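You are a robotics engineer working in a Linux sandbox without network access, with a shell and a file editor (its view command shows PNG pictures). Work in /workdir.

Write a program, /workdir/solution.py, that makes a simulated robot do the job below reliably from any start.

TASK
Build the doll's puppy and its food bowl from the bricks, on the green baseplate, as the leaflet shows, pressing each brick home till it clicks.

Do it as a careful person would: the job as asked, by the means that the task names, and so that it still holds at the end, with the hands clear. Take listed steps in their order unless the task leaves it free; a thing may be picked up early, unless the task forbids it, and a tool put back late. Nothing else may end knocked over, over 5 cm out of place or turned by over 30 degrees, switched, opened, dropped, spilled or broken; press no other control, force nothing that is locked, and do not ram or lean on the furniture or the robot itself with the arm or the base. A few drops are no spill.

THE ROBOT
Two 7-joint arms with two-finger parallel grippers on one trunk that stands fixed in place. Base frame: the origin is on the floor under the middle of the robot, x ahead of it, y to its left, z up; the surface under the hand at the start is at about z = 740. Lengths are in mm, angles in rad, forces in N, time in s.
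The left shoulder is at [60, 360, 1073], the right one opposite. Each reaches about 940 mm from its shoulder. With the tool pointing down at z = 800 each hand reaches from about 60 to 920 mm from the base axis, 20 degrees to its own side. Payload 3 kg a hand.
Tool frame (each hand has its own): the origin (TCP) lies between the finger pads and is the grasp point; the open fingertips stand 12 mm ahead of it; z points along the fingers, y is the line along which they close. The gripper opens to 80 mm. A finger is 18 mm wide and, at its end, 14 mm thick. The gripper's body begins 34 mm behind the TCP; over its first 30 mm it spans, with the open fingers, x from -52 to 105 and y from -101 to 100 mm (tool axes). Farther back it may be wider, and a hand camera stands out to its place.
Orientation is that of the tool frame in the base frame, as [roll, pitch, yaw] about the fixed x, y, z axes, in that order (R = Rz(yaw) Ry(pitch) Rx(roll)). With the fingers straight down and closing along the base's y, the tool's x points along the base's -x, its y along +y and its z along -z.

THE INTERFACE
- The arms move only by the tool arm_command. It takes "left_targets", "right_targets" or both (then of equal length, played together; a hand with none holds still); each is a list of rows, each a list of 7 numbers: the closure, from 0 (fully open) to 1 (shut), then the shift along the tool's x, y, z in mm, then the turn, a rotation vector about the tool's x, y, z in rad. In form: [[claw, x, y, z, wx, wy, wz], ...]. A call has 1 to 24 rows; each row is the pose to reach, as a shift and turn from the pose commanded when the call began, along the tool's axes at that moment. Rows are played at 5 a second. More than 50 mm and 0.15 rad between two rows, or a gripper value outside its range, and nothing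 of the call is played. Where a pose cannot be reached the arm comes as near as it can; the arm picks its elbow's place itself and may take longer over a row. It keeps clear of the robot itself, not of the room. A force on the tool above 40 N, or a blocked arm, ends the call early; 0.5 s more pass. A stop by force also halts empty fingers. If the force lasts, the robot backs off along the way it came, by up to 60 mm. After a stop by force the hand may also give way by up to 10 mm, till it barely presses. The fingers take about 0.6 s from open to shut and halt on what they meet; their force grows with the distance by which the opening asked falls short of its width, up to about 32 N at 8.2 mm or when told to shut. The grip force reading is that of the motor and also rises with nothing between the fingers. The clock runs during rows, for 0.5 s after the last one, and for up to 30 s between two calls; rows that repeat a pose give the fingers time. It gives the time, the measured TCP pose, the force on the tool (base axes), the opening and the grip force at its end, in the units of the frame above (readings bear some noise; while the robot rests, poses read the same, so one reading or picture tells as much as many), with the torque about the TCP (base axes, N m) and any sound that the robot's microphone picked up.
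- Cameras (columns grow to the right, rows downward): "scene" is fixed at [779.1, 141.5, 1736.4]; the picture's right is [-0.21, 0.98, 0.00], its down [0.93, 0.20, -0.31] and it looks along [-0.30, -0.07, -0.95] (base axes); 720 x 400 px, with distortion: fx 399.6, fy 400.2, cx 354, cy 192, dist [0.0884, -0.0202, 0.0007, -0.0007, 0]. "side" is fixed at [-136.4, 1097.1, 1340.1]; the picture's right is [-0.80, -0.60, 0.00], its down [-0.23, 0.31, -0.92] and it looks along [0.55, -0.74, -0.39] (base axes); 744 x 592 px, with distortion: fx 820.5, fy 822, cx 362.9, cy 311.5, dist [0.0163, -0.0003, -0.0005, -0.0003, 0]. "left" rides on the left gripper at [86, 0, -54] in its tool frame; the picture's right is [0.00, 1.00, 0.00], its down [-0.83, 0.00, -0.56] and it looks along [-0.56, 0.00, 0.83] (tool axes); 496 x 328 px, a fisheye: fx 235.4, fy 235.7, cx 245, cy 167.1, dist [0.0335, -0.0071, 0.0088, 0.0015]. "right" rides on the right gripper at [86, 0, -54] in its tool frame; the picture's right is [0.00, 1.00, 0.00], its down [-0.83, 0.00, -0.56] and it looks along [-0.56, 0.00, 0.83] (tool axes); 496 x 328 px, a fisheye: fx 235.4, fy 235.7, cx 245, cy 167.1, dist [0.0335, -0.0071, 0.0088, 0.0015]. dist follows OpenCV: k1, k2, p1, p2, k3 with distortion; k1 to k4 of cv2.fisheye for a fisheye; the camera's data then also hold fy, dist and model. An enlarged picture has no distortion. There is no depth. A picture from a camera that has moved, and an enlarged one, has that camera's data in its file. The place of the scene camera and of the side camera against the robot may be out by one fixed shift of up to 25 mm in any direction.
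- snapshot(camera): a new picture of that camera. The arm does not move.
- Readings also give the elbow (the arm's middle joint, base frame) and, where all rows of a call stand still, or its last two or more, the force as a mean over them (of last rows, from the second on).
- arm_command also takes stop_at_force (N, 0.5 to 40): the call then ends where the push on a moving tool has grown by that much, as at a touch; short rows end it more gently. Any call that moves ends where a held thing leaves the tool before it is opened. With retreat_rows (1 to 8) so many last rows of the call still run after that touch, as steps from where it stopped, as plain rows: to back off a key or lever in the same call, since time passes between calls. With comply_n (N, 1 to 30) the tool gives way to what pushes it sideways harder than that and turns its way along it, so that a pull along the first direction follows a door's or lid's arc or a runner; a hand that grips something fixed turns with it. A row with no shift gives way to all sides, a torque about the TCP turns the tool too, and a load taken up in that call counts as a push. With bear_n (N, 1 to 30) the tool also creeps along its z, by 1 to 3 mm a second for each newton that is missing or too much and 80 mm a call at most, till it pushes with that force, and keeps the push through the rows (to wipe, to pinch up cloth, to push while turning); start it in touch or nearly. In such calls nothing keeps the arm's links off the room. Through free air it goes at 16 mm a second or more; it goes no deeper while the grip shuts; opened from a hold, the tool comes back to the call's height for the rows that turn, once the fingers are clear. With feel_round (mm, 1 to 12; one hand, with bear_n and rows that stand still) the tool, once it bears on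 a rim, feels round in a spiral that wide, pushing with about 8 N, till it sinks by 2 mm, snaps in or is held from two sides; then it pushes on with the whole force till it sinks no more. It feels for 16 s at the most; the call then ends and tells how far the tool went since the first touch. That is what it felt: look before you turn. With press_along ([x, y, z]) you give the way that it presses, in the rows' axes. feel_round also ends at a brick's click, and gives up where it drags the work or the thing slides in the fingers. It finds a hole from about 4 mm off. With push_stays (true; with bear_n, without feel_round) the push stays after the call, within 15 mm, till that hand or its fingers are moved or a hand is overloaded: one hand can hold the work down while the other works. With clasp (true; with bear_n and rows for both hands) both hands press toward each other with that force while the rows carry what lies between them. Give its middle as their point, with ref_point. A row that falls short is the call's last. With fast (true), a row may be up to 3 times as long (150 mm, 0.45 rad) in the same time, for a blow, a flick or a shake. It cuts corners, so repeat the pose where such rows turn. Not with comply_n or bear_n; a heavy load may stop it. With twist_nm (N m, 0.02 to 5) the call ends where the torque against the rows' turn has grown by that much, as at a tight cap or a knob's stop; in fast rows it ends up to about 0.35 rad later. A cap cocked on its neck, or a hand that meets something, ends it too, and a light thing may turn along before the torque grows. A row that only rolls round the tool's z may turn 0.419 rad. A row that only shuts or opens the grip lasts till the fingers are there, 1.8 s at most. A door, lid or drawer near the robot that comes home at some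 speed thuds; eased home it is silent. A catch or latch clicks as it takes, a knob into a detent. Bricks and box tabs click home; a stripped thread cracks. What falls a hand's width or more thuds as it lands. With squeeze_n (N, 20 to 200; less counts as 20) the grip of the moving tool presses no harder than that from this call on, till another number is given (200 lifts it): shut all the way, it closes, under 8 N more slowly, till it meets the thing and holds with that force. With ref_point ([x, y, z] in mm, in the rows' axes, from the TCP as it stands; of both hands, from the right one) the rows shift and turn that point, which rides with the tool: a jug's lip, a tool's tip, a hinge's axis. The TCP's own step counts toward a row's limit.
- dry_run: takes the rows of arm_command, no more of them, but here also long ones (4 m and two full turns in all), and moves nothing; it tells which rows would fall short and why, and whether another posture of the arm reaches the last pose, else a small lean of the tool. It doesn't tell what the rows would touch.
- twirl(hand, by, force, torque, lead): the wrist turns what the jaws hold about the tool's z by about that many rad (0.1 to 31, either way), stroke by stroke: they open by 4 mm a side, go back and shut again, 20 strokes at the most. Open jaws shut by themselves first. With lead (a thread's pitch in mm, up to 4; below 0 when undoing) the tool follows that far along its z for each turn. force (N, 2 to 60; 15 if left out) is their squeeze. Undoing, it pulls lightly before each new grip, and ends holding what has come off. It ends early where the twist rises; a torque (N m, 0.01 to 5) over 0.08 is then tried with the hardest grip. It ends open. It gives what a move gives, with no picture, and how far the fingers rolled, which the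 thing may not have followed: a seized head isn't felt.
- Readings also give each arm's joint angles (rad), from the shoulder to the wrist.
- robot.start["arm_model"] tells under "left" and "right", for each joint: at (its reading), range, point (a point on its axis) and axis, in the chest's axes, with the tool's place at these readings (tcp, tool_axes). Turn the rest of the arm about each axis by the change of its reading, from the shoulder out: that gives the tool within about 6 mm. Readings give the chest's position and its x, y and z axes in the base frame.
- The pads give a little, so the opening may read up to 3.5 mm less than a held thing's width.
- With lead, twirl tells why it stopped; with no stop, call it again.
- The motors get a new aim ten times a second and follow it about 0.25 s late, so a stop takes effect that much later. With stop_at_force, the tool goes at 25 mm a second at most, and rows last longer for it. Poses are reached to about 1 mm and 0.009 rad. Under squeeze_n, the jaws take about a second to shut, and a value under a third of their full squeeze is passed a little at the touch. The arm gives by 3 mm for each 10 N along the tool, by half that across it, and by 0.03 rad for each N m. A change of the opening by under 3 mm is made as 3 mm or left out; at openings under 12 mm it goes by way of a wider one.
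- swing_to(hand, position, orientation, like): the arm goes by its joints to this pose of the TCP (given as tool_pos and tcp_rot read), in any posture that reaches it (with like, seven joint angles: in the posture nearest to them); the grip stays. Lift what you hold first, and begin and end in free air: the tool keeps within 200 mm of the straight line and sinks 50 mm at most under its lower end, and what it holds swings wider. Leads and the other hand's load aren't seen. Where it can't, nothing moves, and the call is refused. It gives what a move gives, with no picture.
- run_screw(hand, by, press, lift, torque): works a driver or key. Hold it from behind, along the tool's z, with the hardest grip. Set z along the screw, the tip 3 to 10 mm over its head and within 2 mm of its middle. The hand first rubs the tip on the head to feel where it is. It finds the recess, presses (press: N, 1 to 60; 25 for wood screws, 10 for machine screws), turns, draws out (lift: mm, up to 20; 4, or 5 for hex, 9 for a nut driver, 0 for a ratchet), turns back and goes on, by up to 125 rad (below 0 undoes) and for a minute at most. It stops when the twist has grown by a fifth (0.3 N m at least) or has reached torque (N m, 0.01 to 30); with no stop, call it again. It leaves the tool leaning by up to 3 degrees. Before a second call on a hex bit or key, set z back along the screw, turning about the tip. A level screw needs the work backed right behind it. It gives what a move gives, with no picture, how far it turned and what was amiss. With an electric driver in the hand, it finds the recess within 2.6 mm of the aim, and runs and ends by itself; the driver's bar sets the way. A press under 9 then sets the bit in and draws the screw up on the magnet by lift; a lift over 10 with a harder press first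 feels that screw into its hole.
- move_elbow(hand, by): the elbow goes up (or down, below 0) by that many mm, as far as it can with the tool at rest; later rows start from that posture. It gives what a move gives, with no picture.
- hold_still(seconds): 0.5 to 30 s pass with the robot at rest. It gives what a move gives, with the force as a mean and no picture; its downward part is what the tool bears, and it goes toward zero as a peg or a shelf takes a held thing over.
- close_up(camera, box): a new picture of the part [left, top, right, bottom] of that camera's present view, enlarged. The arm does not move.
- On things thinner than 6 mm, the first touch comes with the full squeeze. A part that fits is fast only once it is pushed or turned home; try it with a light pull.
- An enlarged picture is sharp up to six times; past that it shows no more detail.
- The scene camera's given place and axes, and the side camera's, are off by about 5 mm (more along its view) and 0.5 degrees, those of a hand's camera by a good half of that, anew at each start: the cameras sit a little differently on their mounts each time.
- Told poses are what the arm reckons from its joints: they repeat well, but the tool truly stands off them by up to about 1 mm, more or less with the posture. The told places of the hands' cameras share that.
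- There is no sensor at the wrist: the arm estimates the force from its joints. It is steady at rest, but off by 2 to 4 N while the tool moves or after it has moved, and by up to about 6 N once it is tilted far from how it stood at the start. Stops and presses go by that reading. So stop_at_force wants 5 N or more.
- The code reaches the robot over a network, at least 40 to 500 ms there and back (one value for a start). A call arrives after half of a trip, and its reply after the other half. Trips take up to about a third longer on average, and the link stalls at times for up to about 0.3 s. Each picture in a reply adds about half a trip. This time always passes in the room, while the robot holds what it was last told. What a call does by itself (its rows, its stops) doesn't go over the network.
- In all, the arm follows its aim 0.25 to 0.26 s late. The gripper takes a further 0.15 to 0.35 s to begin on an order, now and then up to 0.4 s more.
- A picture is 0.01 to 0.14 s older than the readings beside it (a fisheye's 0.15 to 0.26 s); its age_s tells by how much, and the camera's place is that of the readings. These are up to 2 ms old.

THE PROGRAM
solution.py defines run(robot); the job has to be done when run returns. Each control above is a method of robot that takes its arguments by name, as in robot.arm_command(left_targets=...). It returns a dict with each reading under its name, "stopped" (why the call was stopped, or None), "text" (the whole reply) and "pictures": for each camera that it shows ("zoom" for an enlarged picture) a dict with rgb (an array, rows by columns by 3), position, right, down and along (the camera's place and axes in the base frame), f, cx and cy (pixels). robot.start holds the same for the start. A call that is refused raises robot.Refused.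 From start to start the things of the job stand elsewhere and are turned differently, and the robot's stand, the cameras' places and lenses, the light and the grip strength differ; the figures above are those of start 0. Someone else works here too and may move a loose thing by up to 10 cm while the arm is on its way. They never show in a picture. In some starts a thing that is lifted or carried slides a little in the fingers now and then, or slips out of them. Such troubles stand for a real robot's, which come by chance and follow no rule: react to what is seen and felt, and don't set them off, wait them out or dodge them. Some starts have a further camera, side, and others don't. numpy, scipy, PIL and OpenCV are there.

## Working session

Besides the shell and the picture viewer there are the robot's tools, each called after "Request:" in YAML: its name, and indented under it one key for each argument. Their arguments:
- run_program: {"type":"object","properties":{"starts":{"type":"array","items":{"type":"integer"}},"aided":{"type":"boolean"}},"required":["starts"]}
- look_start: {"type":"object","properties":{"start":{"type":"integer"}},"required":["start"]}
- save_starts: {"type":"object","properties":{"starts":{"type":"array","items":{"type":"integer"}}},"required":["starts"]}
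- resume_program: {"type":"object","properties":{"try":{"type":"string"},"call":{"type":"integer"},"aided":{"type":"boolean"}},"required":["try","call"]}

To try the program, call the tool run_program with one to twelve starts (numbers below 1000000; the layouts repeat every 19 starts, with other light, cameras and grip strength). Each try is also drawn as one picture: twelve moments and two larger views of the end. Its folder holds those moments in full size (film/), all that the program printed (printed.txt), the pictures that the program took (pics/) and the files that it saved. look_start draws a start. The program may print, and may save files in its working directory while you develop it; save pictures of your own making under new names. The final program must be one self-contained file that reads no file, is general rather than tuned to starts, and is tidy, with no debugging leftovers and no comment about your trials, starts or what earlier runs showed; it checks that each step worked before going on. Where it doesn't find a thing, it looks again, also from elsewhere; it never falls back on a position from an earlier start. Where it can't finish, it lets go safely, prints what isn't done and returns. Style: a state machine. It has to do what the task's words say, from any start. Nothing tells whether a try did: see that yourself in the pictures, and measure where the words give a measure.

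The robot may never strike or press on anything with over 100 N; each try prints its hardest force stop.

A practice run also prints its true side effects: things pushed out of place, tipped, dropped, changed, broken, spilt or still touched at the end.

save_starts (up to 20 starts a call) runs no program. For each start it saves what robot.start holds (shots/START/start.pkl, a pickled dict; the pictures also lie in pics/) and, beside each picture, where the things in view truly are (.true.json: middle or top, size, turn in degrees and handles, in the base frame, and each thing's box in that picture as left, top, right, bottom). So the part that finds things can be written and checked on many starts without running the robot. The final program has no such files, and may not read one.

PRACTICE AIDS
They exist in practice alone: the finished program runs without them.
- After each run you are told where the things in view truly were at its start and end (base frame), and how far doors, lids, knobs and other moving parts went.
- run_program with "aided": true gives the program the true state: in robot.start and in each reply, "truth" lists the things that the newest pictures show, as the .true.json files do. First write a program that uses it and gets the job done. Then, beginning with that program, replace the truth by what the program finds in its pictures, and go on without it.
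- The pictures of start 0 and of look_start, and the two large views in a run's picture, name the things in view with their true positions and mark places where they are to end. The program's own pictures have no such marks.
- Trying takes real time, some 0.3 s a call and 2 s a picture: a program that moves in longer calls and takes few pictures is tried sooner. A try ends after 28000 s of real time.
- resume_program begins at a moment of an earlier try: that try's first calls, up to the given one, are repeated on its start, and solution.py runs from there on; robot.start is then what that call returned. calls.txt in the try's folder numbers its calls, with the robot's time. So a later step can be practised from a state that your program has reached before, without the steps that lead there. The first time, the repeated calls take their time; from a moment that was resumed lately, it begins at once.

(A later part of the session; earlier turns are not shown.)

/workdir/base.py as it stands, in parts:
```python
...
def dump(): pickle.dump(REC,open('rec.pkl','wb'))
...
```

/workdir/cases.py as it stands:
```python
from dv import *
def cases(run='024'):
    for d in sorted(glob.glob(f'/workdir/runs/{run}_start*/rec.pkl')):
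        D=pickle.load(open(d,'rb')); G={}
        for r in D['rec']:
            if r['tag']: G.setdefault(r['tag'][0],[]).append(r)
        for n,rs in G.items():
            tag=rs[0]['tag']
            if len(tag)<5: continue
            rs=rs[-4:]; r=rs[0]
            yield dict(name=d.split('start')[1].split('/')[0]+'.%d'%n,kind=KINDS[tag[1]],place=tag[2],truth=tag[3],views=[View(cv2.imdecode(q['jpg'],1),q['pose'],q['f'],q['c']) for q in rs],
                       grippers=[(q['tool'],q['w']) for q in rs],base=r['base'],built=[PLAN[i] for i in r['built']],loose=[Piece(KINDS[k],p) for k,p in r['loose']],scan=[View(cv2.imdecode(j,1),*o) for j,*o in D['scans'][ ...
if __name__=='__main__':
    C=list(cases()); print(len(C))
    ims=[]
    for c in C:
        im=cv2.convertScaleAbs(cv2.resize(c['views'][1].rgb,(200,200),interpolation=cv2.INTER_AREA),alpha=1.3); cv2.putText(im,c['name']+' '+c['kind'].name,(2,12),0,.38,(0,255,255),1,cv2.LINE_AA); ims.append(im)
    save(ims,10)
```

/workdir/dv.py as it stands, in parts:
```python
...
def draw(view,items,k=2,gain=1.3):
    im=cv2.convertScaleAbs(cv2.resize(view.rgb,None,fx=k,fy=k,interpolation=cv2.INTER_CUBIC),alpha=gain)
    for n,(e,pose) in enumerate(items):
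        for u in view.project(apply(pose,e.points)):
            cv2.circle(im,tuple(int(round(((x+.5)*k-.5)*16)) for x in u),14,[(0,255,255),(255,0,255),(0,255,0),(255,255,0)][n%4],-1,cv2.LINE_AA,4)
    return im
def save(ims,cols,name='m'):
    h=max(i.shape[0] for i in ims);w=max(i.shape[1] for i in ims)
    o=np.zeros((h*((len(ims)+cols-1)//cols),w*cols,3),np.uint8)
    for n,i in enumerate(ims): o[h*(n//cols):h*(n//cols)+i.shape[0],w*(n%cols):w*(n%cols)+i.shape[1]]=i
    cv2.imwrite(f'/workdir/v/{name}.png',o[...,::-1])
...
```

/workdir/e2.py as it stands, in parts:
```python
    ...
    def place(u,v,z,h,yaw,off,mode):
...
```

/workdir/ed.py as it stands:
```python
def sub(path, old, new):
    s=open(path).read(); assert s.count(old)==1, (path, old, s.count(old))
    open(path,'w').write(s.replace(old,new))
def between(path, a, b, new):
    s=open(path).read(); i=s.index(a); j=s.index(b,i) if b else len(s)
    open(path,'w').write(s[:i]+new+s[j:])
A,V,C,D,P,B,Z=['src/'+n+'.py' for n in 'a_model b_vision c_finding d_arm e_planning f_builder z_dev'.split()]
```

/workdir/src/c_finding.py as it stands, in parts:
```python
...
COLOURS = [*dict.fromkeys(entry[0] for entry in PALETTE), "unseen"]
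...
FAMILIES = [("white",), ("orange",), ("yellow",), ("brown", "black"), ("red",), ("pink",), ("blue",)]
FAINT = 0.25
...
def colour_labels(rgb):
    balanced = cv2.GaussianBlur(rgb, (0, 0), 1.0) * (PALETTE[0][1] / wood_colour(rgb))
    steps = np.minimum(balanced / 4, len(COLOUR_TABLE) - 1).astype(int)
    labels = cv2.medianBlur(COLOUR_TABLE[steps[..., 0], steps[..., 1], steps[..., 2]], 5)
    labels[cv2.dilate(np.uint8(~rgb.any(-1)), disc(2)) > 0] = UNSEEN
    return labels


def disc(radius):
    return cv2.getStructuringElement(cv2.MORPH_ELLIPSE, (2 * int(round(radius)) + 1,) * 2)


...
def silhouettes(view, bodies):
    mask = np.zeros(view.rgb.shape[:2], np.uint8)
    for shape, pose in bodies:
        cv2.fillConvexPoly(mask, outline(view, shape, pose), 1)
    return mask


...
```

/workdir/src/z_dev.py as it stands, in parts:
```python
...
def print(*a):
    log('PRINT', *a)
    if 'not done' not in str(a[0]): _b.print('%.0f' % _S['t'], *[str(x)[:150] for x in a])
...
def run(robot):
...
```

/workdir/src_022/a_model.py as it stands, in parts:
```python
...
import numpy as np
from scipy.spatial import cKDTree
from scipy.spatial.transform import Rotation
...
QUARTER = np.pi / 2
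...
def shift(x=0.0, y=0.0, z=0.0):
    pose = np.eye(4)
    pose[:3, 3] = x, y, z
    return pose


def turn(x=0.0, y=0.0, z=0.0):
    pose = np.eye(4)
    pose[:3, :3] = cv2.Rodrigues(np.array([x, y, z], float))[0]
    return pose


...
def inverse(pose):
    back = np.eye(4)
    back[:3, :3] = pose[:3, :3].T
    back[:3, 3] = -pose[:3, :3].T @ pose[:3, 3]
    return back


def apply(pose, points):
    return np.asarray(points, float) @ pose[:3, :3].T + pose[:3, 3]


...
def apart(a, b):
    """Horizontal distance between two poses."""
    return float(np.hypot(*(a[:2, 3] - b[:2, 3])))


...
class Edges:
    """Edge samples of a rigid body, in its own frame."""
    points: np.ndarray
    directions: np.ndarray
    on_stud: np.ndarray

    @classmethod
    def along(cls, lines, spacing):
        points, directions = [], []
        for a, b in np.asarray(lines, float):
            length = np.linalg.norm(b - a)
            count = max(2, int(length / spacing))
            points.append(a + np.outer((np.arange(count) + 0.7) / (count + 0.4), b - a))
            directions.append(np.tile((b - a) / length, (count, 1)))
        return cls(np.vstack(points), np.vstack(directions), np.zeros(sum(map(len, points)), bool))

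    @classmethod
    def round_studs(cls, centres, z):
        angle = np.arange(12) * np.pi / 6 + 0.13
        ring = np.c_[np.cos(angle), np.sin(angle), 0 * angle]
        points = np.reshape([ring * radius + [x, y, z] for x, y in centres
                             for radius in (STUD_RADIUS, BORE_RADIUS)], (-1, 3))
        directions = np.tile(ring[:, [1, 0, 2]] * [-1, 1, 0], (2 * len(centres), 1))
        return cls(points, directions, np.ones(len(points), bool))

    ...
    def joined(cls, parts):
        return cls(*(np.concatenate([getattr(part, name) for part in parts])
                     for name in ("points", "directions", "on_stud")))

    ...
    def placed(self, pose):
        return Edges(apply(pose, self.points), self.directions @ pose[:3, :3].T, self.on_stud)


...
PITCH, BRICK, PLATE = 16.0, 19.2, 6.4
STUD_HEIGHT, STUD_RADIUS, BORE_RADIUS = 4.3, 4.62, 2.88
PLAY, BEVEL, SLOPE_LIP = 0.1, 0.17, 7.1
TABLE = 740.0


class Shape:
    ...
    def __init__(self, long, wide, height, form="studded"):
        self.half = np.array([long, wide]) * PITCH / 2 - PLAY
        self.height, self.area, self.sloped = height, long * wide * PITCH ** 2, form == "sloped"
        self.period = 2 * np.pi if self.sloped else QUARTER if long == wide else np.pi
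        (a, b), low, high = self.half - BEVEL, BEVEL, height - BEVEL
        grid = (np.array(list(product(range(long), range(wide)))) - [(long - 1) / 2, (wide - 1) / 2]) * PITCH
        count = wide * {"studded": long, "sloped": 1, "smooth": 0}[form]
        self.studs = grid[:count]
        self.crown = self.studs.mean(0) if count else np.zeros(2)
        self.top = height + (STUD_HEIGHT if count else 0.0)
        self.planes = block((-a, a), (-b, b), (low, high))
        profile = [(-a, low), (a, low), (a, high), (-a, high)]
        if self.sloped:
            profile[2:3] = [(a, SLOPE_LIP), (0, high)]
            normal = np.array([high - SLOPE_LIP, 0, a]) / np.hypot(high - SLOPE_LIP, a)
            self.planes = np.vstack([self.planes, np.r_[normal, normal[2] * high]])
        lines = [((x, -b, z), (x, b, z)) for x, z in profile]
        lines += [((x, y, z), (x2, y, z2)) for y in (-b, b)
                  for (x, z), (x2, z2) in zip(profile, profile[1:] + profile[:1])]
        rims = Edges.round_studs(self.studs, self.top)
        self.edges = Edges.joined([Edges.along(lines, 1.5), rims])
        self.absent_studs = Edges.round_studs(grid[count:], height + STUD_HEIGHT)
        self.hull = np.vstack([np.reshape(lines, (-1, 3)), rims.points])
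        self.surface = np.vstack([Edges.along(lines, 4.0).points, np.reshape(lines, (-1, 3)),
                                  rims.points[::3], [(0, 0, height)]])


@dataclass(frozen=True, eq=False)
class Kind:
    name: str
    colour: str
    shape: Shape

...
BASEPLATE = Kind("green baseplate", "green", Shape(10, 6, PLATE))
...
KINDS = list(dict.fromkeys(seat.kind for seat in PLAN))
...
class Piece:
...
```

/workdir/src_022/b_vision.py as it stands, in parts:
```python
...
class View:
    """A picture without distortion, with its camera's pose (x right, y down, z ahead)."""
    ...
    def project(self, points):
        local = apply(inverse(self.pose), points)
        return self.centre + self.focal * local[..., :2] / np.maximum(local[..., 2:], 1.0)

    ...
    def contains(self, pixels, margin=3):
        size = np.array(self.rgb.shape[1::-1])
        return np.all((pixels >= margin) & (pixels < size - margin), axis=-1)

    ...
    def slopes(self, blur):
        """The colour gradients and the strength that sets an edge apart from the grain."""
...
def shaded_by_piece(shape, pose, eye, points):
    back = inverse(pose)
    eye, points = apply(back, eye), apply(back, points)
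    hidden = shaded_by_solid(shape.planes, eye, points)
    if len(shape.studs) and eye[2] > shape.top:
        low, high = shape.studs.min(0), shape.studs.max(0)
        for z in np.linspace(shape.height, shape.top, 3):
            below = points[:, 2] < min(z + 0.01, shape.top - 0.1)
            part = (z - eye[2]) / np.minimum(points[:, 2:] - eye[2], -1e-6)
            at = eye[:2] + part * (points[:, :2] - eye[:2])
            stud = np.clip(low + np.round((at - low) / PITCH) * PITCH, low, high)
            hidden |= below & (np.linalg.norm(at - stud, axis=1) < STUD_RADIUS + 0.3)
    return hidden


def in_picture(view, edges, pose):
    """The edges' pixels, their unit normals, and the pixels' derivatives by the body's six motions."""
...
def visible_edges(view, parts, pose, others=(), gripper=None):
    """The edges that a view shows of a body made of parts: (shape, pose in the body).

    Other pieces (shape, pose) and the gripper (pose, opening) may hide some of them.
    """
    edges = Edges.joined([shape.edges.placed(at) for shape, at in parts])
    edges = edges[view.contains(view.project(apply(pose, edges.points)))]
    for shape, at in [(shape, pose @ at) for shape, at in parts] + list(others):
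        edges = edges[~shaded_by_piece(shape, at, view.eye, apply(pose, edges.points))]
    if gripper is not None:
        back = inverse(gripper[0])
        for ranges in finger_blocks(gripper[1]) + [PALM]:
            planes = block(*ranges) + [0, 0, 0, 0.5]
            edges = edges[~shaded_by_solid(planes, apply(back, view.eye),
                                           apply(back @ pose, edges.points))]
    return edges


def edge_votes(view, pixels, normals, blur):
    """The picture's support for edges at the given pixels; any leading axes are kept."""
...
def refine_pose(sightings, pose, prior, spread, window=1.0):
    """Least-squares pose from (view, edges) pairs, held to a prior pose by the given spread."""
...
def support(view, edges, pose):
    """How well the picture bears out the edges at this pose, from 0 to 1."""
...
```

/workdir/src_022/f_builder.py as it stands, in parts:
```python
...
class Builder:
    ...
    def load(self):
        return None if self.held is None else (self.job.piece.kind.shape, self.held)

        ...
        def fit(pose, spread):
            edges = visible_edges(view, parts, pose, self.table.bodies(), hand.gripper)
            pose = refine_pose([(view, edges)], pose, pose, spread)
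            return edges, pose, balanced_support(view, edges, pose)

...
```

View /workdir/v/m.png

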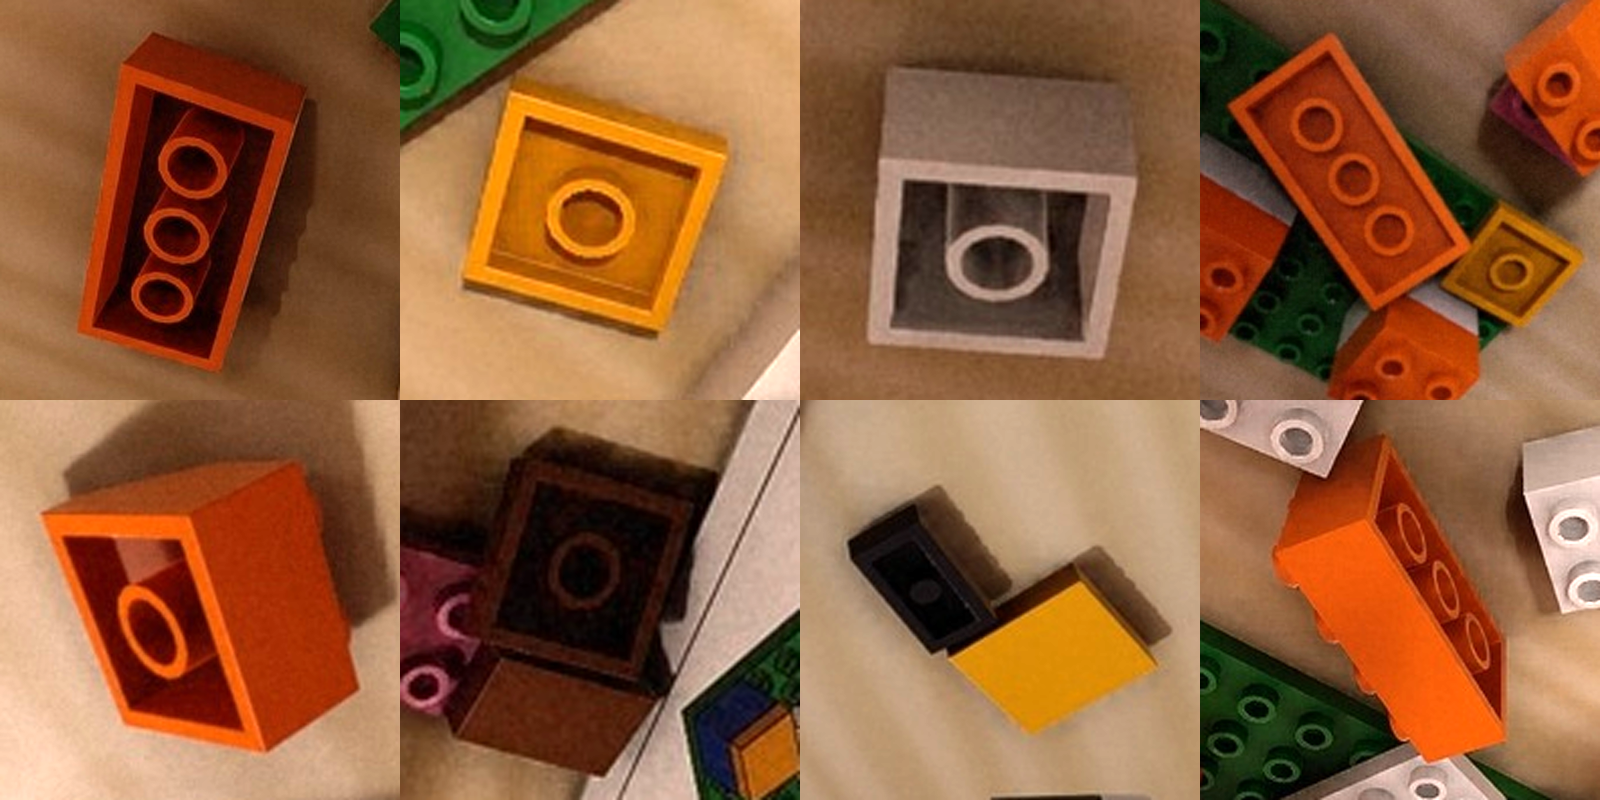

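```bash
cd /workdir && python3 - <<'E'
from ed import *
between(A,'    @classmethod\n    def round_studs','    @classmethod\n    def joined','''    @classmethod
    def rings(cls, centres, z, radii=(STUD_RADIUS, BORE_RADIUS)):
        angle = np.arange(12) * np.pi / 6 + 0.13
        ring = np.c_[np.cos(angle), np.sin(angle), 0 * angle]
        points = np.reshape([ring * radius + [x, y, z] for x, y in centres for radius in radii], (-1, 3))
        directions = np.tile(ring[:, [1, 0, 2]] * [-1, 1, 0], (len(radii) * len(centres), 1))
        return cls(points, directions, np.ones(len(points), bool))

'''.replace('radii=(STUD_RADIUS, BORE_RADIUS)','radii'))
sub(A,'''STUD_HEIGHT, STUD_RADIUS, BORE_RADIUS = 4.3, 4.62, 2.88
PLAY, BEVEL, SLOPE_LIP = 0.1, 0.17, 7.1
TABLE = 740.0
''','''STUD_HEIGHT, STUD_RADII, TUBE_RADII, PIN_RADII = 4.3, (4.62, 2.88), (6.5, 5.0), (3.0,)
PLAY, BEVEL, WALL, SLOPE_LIP = 0.1, 0.17, 2.8, 7.1
TABLE = 740.0


def stud_grid(long, wide):
    return (np.array(list(product(range(long), range(wide)))) - [(long - 1) / 2, (wide - 1) / 2]) * PITCH


def ring_of(corners):
    """The lines that join corners to a closed ring."""
    return list(zip(corners, corners[1:] + corners[:1]))
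''')
sub(A,"        grid = (np.array(list(product(range(long), range(wide)))) - [(long - 1) / 2, (wide - 1) / 2]) * PITCH\n","        grid = stud_grid(long, wide)\n")
sub(A,'''        lines += [((x, y, z), (x2, y, z2)) for y in (-b, b)
                  for (x, z), (x2, z2) in zip(profile, profile[1:] + profile[:1])]
        rims = Edges.round_studs(self.studs, self.top)
''','''        lines += [line for y in (-b, b) for line in ring_of([(x, y, z) for x, z in profile])]
        rims = Edges.rings(self.studs, self.top, STUD_RADII)
''')
sub(A,'''        self.absent_studs = Edges.round_studs(grid[count:], height + STUD_HEIGHT)
''','''        self.absent_studs = Edges.rings(grid[count:], height + STUD_HEIGHT, STUD_RADII)
        hollow = ring_of([(x * (a - WALL), y * (b - WALL), 0) for x, y in ((1, 1), (1, -1), (-1, -1), (-1, 1))])
        tubes = Edges.rings(stud_grid(long - 1, max(wide - 1, 1)), 0, TUBE_RADII if wide > 1 else PIN_RADII)
        self.underside = Edges.joined([Edges.along(hollow, 1.5), tubes])
        self.middle = np.array([0, 0, height / 2])
''')
sub(V,'< STUD_RADIUS + 0.3)','< STUD_RADII[0] + 0.3)')
sub(V,'''    edges = Edges.joined([shape.edges.placed(at) for shape, at in parts])
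''','''    edges = Edges.joined([shape.edges_facing(apply(inverse(pose @ at), view.eye)).placed(at) for shape, at in parts])
''')
sub(A,'''                                  rims.points[::3], [(0, 0, height)]])
''','''                                  rims.points[::3], [(0, 0, height)]])

    def edges_facing(self, eye):
        """The edges, with the studs only for an eye above them and the hollow only for one below."""
        if eye[2] > self.top:
            return self.edges
        return Edges.joined([self.edges[~self.edges.on_stud]] + [self.underside] * int(eye[2] < 0))
''')
E
cat > src/c_strays.py <<'E'
# ---------------------------------------------------------------- finding a piece that may lie anyhow

FACES_UP = [turn(x=count * QUARTER) for count in range(4)] + [turn(y=QUARTER), turn(y=-QUARTER)]


def in_family(labels, kind):
    family = next(family for family in FAMILIES if kind.colour in family)
    return np.isin(labels, [COLOURS.index(colour) for colour in family])


def values_at(image, view, points, outside=0.0):
    pixels = np.rint(view.project(points)).astype(np.int32)
    inside = view.contains(pixels, 0)
    return np.where(inside, image[pixels[..., 1] * inside, pixels[..., 0] * inside], outside)


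def coloured_space(views, masks, kind, place, known):
    """Points round a place that show a colour in most views where no known piece accounts for it."""
    bodies = [piece.body for piece in known]
    top = max([TABLE + 30] + [pose[2, 3] + shape.top for shape, pose in bodies if apart(pose, shift(*place)) < 120])
    grid = np.moveaxis(np.mgrid[-110:111:3, -110:111:3, TABLE + 1:top + 36:3], 0, -1) + [*place[:2], 0]
    alike = [piece.body for piece in known if in_family(COLOURS.index(piece.kind.colour), kind)]
    tall = [piece.body for piece in known if piece.kind is not BASEPLATE]
    votes = np.mean([values_at(np.where(mask, 1 - 0.4 * silhouettes(view, alike), 0.3 * silhouettes(view, tall)),
                               view, grid, 0.3) for view, mask in zip(views, masks)], axis=0)
    votes = ndimage.gaussian_filter(np.maximum(votes - 0.61, 0), 1.0)
    regions, count = ndimage.label(votes > 0.4 * votes.max())
    best = 1 + np.argmax(ndimage.sum(votes, regions, np.arange(1, max(count, 1) + 1)))
    return grid[regions == best]


def likely_axes(views, masks, count=4):
    """The sets of three square axes along which most of the edges inside the masks run."""
    frames = Rotation.random(40000, random_state=0).as_matrix()
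    directions = frames[:5000, :, 2]
    votes = np.zeros(len(directions))
    for view, mask in zip(views, masks):
        across, down, grain = view.slopes(1.0)
        xx, xy, yy = ((a * b).sum(-1) for a, b in ((across, across), (across, down), (down, down)))
        rows, columns = np.nonzero(mask & (xx + yy > 4 * grain ** 2))
        rows, columns = (index[::len(index) // 1500 + 1] for index in (rows, columns))
        angle = 0.5 * np.arctan2(2 * xy, xx - yy)[rows, columns]
        rays = np.c_[(np.c_[columns, rows] - view.centre) / view.focal, np.ones(len(rows))]
        normals = np.cross(rays, np.c_[-np.sin(angle), np.cos(angle), 0 * angle])
        local = directions @ view.pose[:3, :3]
        off, along = (np.float32(local @ (v / np.linalg.norm(v, axis=1, keepdims=True)).T) for v in (normals, rays))
        votes += np.sqrt(np.exp(-off ** 2 / (0.005 * (1.001 - along ** 2))).sum(1) / (len(rows) + 100))
    nearest = cKDTree(np.vstack([directions, -directions])).query(frames.swapaxes(1, 2))[1]
    frames = frames[np.argsort(-votes[nearest % len(directions)].sum(1))]
    for _ in range(count):
        pose = np.eye(4)
        pose[:3, :3] = frames[0]
        yield pose
        frames = frames[np.abs(frames[0].T @ frames).max(1).min(1) < 0.985]


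def best_shift(sightings, masks, pose, reach=13.5, spacing=1.5):
    """The support and the pose after the shift that lays the most edges on edges in the masks."""
    steps = np.arange(-reach, reach + 0.1, spacing)
    shifts = np.stack(np.meshgrid(steps, steps, steps), -1).reshape(-1, 3)
    total = np.zeros(len(shifts))
    for (view, edges), mask in zip(sightings, masks):
        some = edges[::len(edges) // 90 + 1]
        points = apply(pose, some.points) + shifts[:, None]
        votes = edge_votes(view, view.project(points), in_picture(view, some, pose)[1], 1.5)
        total += (votes * values_at(mask, view, points) - FAINT).sum(1) * len(edges) / max(len(some), 1)
    return total.max(), shift(*shifts[total.argmax()]) @ pose


def find_stray(views, kind, place, known):
    """The piece of a kind that pictures from several sides show near a place, among known pieces."""
    shape, bodies = kind.shape, [piece.body for piece in known]
    masks = [in_family(colour_labels(view.rgb), kind) for view in views]
    space = coloured_space(views, masks, kind, place, known)
    if len(space) < 10:
        return Piece(kind, shift(*place), 0.0)
    for index, view in enumerate(views):
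        spread = np.zeros(view.rgb.shape[:2], np.uint8)
        cv2.fillConvexPoly(spread, cv2.convexHull(np.int32(view.project(space))), 1)
        scale = view.scale(space.mean(0))
        masks[index] = (cv2.dilate(spread, disc(7 * scale)) & cv2.dilate(np.uint8(masks[index]), disc(1.5 * scale))) > 0

    def sightings(pose):
        return [(view, visible_edges(view, [(shape, np.eye(4))], pose, bodies)) for view in views]

    guesses = [shift(*space.mean(0)) @ axes @ face @ turn(z=angle) @ shift(*-shape.middle)
               for axes in likely_axes(views, masks) for face in FACES_UP
               for angle in np.arange(0, shape.period - 0.1, QUARTER)]
    guesses = sorted((best_shift(sightings(pose), masks, pose) for pose in guesses), key=lambda fit: -fit[0])
    fits = []
    for _, pose in guesses[:8]:
        for window in (3.0, 1.5):
            pose = refine_pose(sightings(pose), pose, pose, [5, 5, 5, 0.2, 0.2, 0.2], window)
        counts, supports = np.transpose([
            (len(edges), support(view, edges, refine_pose([(view, edges)], pose, pose, [0.7] * 3 + [0.004] * 3)))
            for view, edges in sightings(pose)])
        fits.append((counts @ (supports - FAINT), Piece(kind, pose, counts @ supports / (counts.sum() + 20))))
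    find_stray.dbg = space, masks, fits, guesses
    return max(fits, key=lambda fit: fit[0])[1]


E
sed -i 's/^from scipy.spatial import cKDTree/from scipy import ndimage\nfrom scipy.spatial import cKDTree/' src/a_model.py
cat > d18.py <<'E'
from cases import *
from multiprocessing import Pool
NAME={'brick':'brick','plate':'building plate','tile':'building tile'}
def truth_of(c):
    k=c['kind'].name.split(); size={'2x2':'two-by-two','2x3':'two-by-three','2x4':'two-by-four','2x6':'two-by-six','1x2':'one-by-two','sloped':'two-by-two sloped'}[k[1]]
    T=c['truth']; T=T['things'] if isinstance(T,dict) else T
    return [t for t in T if t['name']==f'{k[0]} {size} {NAME[k[2]]}']
def known_of(c): return [Piece(BASEPLATE,c['base'])]+[Piece(s.kind,c['base']@s.pose) for s in c['built']]
def one(cs):
    out=[];strays=[]
    for c in cs:
        t0=time.time()
        tr=truth_of(c); known=known_of(c)
        c['loose']=[p for p in c['loose'] if not (p.kind.colour==c['kind'].colour and not any(p.kind is q.kind and apart(p.pose,q.pose)<6 for q in cs[0]['loose']))]
        known+=[p for p in c['loose'] if any(p.kind is q.kind and apart(p.pose,q.pose)<6 for q in cs[0]['loose']) and not (p.kind is c['kind'] and c is cs[0] and apart(p.pose,shift(*c['place']))<40)]+strays
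        tr=[t for t in tr if all(np.linalg.norm(apply(p.pose,[0,0,p.kind.shape.top/2])-t['centre'])>8 for p in known if p.kind is c['kind'])]
        if ONLY and c['name'] not in ONLY: continue
        t=min(tr,key=lambda t:np.hypot(*(np.array(t['centre'])-c['place'])[:2]),default=None)
        find_stray.dbg=None
        p=find_stray(c['views'],c['kind'],c['place'],known)
        mid=apply(p.pose,[0,0,p.kind.shape.top/2]); tilt=np.degrees(np.arccos(np.clip(p.pose[2,2],-1,1)))
        ev=sorted([f[0] for f in find_stray.dbg[2] if f[1].pose[:3,2]@p.pose[:3,2]<.9]+[0])[-1] if find_stray.dbg else 0
        line='%5s %-20s %.2f ev %4.0f/%4.0f tilt %3.0f'%(c['name'],c['kind'].name,p.score,max(f[0] for f in find_stray.dbg[2]) if find_stray.dbg else 0,ev,tilt)
        line+=' | true tilt %3s dist %3.0f err %5.1f'%(t['tilt'],np.hypot(*(np.array(t['centre'])-c['place'])[:2]),np.linalg.norm(mid-t['centre'])) if t else ' | no truth'
        if p.score>.4: strays.append(p)
        out.append((line+' %.0fs'%(time.time()-t0),c['name'],p.pose,p.score,[(k.kind.name,k.pose) for k in known]))
    return out
ONLY=sys.argv[1:]
if __name__=='__main__':
    G={}
    for c in cases(): G.setdefault(c['name'].split('.')[0],[]).append(c)
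    def f(k): return one(G[k])
    cv2.setNumThreads(1)
    with Pool(2) as P: R=sum(P.map(f,list(G),1),[])
    for r in R: print(r[0])
    if not ONLY: pickle.dump(R,open('/tmp/strays.pkl','wb'))
E
time OMP_NUM_THREADS=1 OPENBLAS_NUM_THREADS=1 python3 d18.py
```

```text
Still running in the background as job /tmp/bash_jobs.1000/7d19109117ae (pid 5931).
```

```bash
cd /workdir && ps aux | grep d18 | head; free -m; cat /tmp/bash_jobs.1000/7d19109117ae/stderr | tail -5
```

```text
agent     6162  0.0  0.0   4320  2676 ?        S    08:23   0:00 grep d18
               total        used        free      shared  buff/cache   available
Mem:            3987        3982          95          13          66           4
Swap:              0           0           0
```

```bash
cd /workdir && kill -- -$(cat /tmp/bash_jobs.1000/7d19109117ae/pid); sleep 1
python3 - <<'E'
from ed import *
sub('d18.py',"        if p.score>.4: strays.append(p)\n","        if p.score>.4: strays.append(p)\n        for v in c['views']: v._slopes.clear(); v._votes.clear()\n")
sub('cases.py',"scan=[View(cv2.imdecode(j,1),*o) for j,*o in D['scans'][tag[4]]][0])","scan=D['scans'][tag[4]][0])")
E
time OMP_NUM_THREADS=1 OPENBLAS_NUM_THREADS=1 timeout 550 python3 d18.py
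```

```text
  0.1 white 2x3 brick      0.66 ev  502/ 233 tilt   0 | true tilt   0 dist   9 err   0.8 11s
  0.2 black 1x2 tile       0.71 ev  301/ 186 tilt 179 | true tilt 180 dist  42 err   1.1 9s
  0.3 orange 2x4 plate     0.57 ev  448/ 181 tilt   1 | no truth 11s
  0.4 brown 1x2 brick      0.33 ev   55/  42 tilt 100 | no truth 10s
  0.5 brown 2x2 tile       0.49 ev  150/ 105 tilt  91 | true tilt  90 dist   5 err   0.7 5s
  0.6 blue 2x2 brick       0.60 ev  332/ 167 tilt  20 | true tilt  20 dist   8 err   0.4 6s
  0.7 white 2x2 brick      0.67 ev  393/  73 tilt 148 | true tilt 147 dist  78 err   1.0 6s
  0.8 orange sloped brick  0.65 ev  322/ 246 tilt 140 | true tilt 140 dist  81 err   0.7 20s
  0.9 orange 2x2 brick     0.56 ev  268/ 171 tilt  90 | true tilt  90 dist  91 err   1.2 6s
 10.1 orange 2x2 brick     0.73 ev  474/ 226 tilt 180 | true tilt 180 dist  62 err   1.4 6s
 10.2 yellow 2x2 tile      0.74 ev  443/ 257 tilt 179 | true tilt 180 dist  33 err   0.4 5s
 10.3 orange sloped brick  0.57 ev  281/  43 tilt   1 | true tilt   0 dist   1 err   1.2 19s
 10.4 white 2x2 brick      0.79 ev  417/ 219 tilt 179 | true tilt 180 dist 104 err   0.7 6s
 10.5 brown 2x2 tile       0.50 ev  138/  32 tilt   1 | true tilt   0 dist   1 err   0.7 5s
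 10.6 pink 2x2 plate       0.55 ev  270/ 100 tilt   1 | no truth 6s
 10.7 orange 2x4 brick     0.23 ev  -20/   0 tilt  90 | true tilt 180 dist  61 err  27.9 12s
 10.9 blue 2x2 brick       0.00 ev    0/   0 tilt   0 | true tilt  90 dist 137 err 136.9 0s
 11.1 orange sloped brick  0.61 ev  325/  78 tilt   1 | true tilt   1 dist  20 err   1.6 20s
 11.2 white 2x3 brick      0.60 ev  443/ 252 tilt  90 | true tilt  90 dist  37 err   0.5 11s
 11.3 orange 2x4 plate     0.61 ev  506/ 174 tilt 158 | no truth 11s
 11.4 orange 2x4 brick     0.34 ev  116/   0 tilt 179 | true tilt 180 dist  93 err  22.2 11s
 11.5 yellow 2x2 tile      0.35 ev   54/  45 tilt 146 | true tilt 180 dist  24 err   5.6 4s
 11.7 brown 1x2 brick      0.71 ev  286/ 195 tilt   0 | no truth 9s
 11.8 blue 2x2 brick       0.66 ev  416/ 250 tilt   1 | true tilt   0 dist 437 err 437.8 6s
 11.9 white 2x2 brick      0.60 ev  267/ 104 tilt 179 | true tilt   0 dist 156 err 219.8 5s
 12.1 brown 1x2 brick      0.77 ev  358/ 307 tilt  90 | no truth 10s
 12.2 orange 2x2 brick     0.75 ev  487/ 285 tilt   0 | true tilt   0 dist   2 err   0.2 6s
 12.3 orange 2x4 plate     0.71 ev  689/ 193 tilt 180 | true tilt 180 dist  82 err   1.5 11s
  3.1 brown 1x2 brick      0.71 ev  323/ 213 tilt  90 | no truth 9s
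  3.2 orange 2x4 plate     0.74 ev  696/ 262 tilt   0 | true tilt   0 dist  38 err   1.8 11s
  3.3 orange sloped brick  0.56 ev  257/  60 tilt  90 | true tilt  90 dist  71 err   0.9 20s
  3.4 orange 2x2 brick     0.74 ev  371/ 325 tilt  90 | true tilt  90 dist  19 err   0.7 6s
  3.5 red 2x2 plate        0.62 ev  295/ 153 tilt  24 | true tilt  22 dist   8 err   1.4 5s
  3.6 brown 2x2 tile       0.51 ev  234/  92 tilt 153 | true tilt 154 dist  81 err   2.5 5s
  4.1 white 2x2 brick      0.76 ev  500/ 292 tilt  11 | true tilt  11 dist  25 err   1.7 6s
  4.2 black 1x2 tile       0.65 ev  170/ 134 tilt  30 | true tilt  31 dist   6 err   1.0 9s
  4.3 orange 2x2 brick     0.76 ev  497/ 278 tilt   0 | true tilt   0 dist   0 err   0.4 6s
  4.4 brown 1x2 brick      0.70 ev  293/ 254 tilt  91 | no truth 10s
  4.5 white 2x6 plate      0.76 ev 1044/ 399 tilt   0 | true tilt   0 dist   1 err   1.2 12s
  4.6 orange 2x4 plate     0.71 ev  718/ 297 tilt   1 | no truth 11s
  4.7 orange 2x4 brick     0.66 ev  634/ 268 tilt  90 | true tilt  90 dist  28 err   0.9 12s
  4.8 yellow 2x2 tile      0.63 ev  190/ 137 tilt  37 | true tilt  37 dist  13 err   1.1 5s
  4.9 white 2x3 brick      0.61 ev  440/ 213 tilt  67 | true tilt  68 dist  27 err   1.4 11s
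  5.1 white 2x2 brick      0.54 ev  261/ 154 tilt  90 | true tilt  90 dist  83 err   0.3 6s
  5.2 orange sloped brick  0.67 ev  367/   0 tilt   0 | true tilt   0 dist   0 err   0.6 20s
  5.3 orange 2x4 plate     0.27 ev   24/  17 tilt  65 | true tilt   0 dist  19 err  20.1 11s
  5.4 brown 1x2 brick      0.26 ev    9/   3 tilt  96 | no truth 9s
  5.5 white 2x3 brick      0.59 ev  448/ 277 tilt  91 | true tilt  90 dist  75 err   0.7 11s
  5.6 red 2x2 plate        0.54 ev  254/  71 tilt 127 | true tilt 126 dist  13 err   0.4 5s
  6.1 orange 2x2 brick     0.26 ev    9/   0 tilt  74 | no truth 5s
  6.2 white 2x6 plate      0.76 ev 1032/ 434 tilt  23 | true tilt  23 dist   5 err   0.5 12s
  6.3 red 2x2 plate        0.53 ev  243/ 146 tilt  42 | true tilt  44 dist   6 err   1.0 5s
  6.4 white 2x3 brick      0.68 ev  540/ 268 tilt  20 | true tilt  20 dist   5 err   0.7 10s
  6.5 orange 2x4 plate     0.54 ev  441/ 218 tilt  38 | no truth 10s
  6.6 brown 1x2 brick      0.54 ev  204/ 142 tilt  91 | no truth 9s
  6.7 white 2x2 brick      0.78 ev  529/ 286 tilt 179 | true tilt 180 dist  22 err   0.6 5s
  6.8 orange sloped brick  0.62 ev  376/   0 tilt 139 | true tilt 140 dist  65 err   1.2 18s
  6.9 brown 2x2 tile       0.65 ev  181/ 112 tilt   1 | true tilt   0 dist   6 err   0.9 5s
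real	4m59.144s
user	8m38.543s
sys	0m3.951s
```

```bash
cd /workdir && cat > d19.py <<'E'
from cases import *
R={r[1]:r for r in pickle.load(open('/tmp/strays.pkl','rb'))}
K={k.name:k for k in KINDS+[BASEPLATE]}
ims=[]
for c in cases():
    if c['name'] in sys.argv[1:]:
        known=[Piece(K[n],p) for n,p in R[c['name']][4]]; find_stray.dbg=None
        p=find_stray(c['views'],c['kind'],c['place'],known); print(c['name'],p.score)
        for i,v in enumerate(c['views']):
            im=draw(v,[(visible_edges(v,[(p.kind.shape,np.eye(4))],p.pose,[k.body for k in known]),p.pose)],k=1)
            if find_stray.dbg: cv2.drawContours(im,cv2.findContours(np.uint8(find_stray.dbg[1][i]),1,1)[0],-1,(255,0,255),1)
            im=cv2.resize(im,(250,250),interpolation=cv2.INTER_AREA); cv2.putText(im,c['name']+c['kind'].name,(2,12),0,.4,(0,255,255),1); ims.append(im)
            v._slopes.clear(); v._votes.clear()
save(ims,8)
E
python3 d19.py 10.7 11.4 11.5 5.3 5.4 6.1 0.4 11.9
```

```text
0.4 0.32694368979510735
10.7 0.23234669911846073
11.4 0.33895526357750794
11.5 0.3506498733467509
11.9 0.5970692070100372
5.3 0.2722006192145301
5.4 0.26292557913904324
6.1 0.25539569466247075
```

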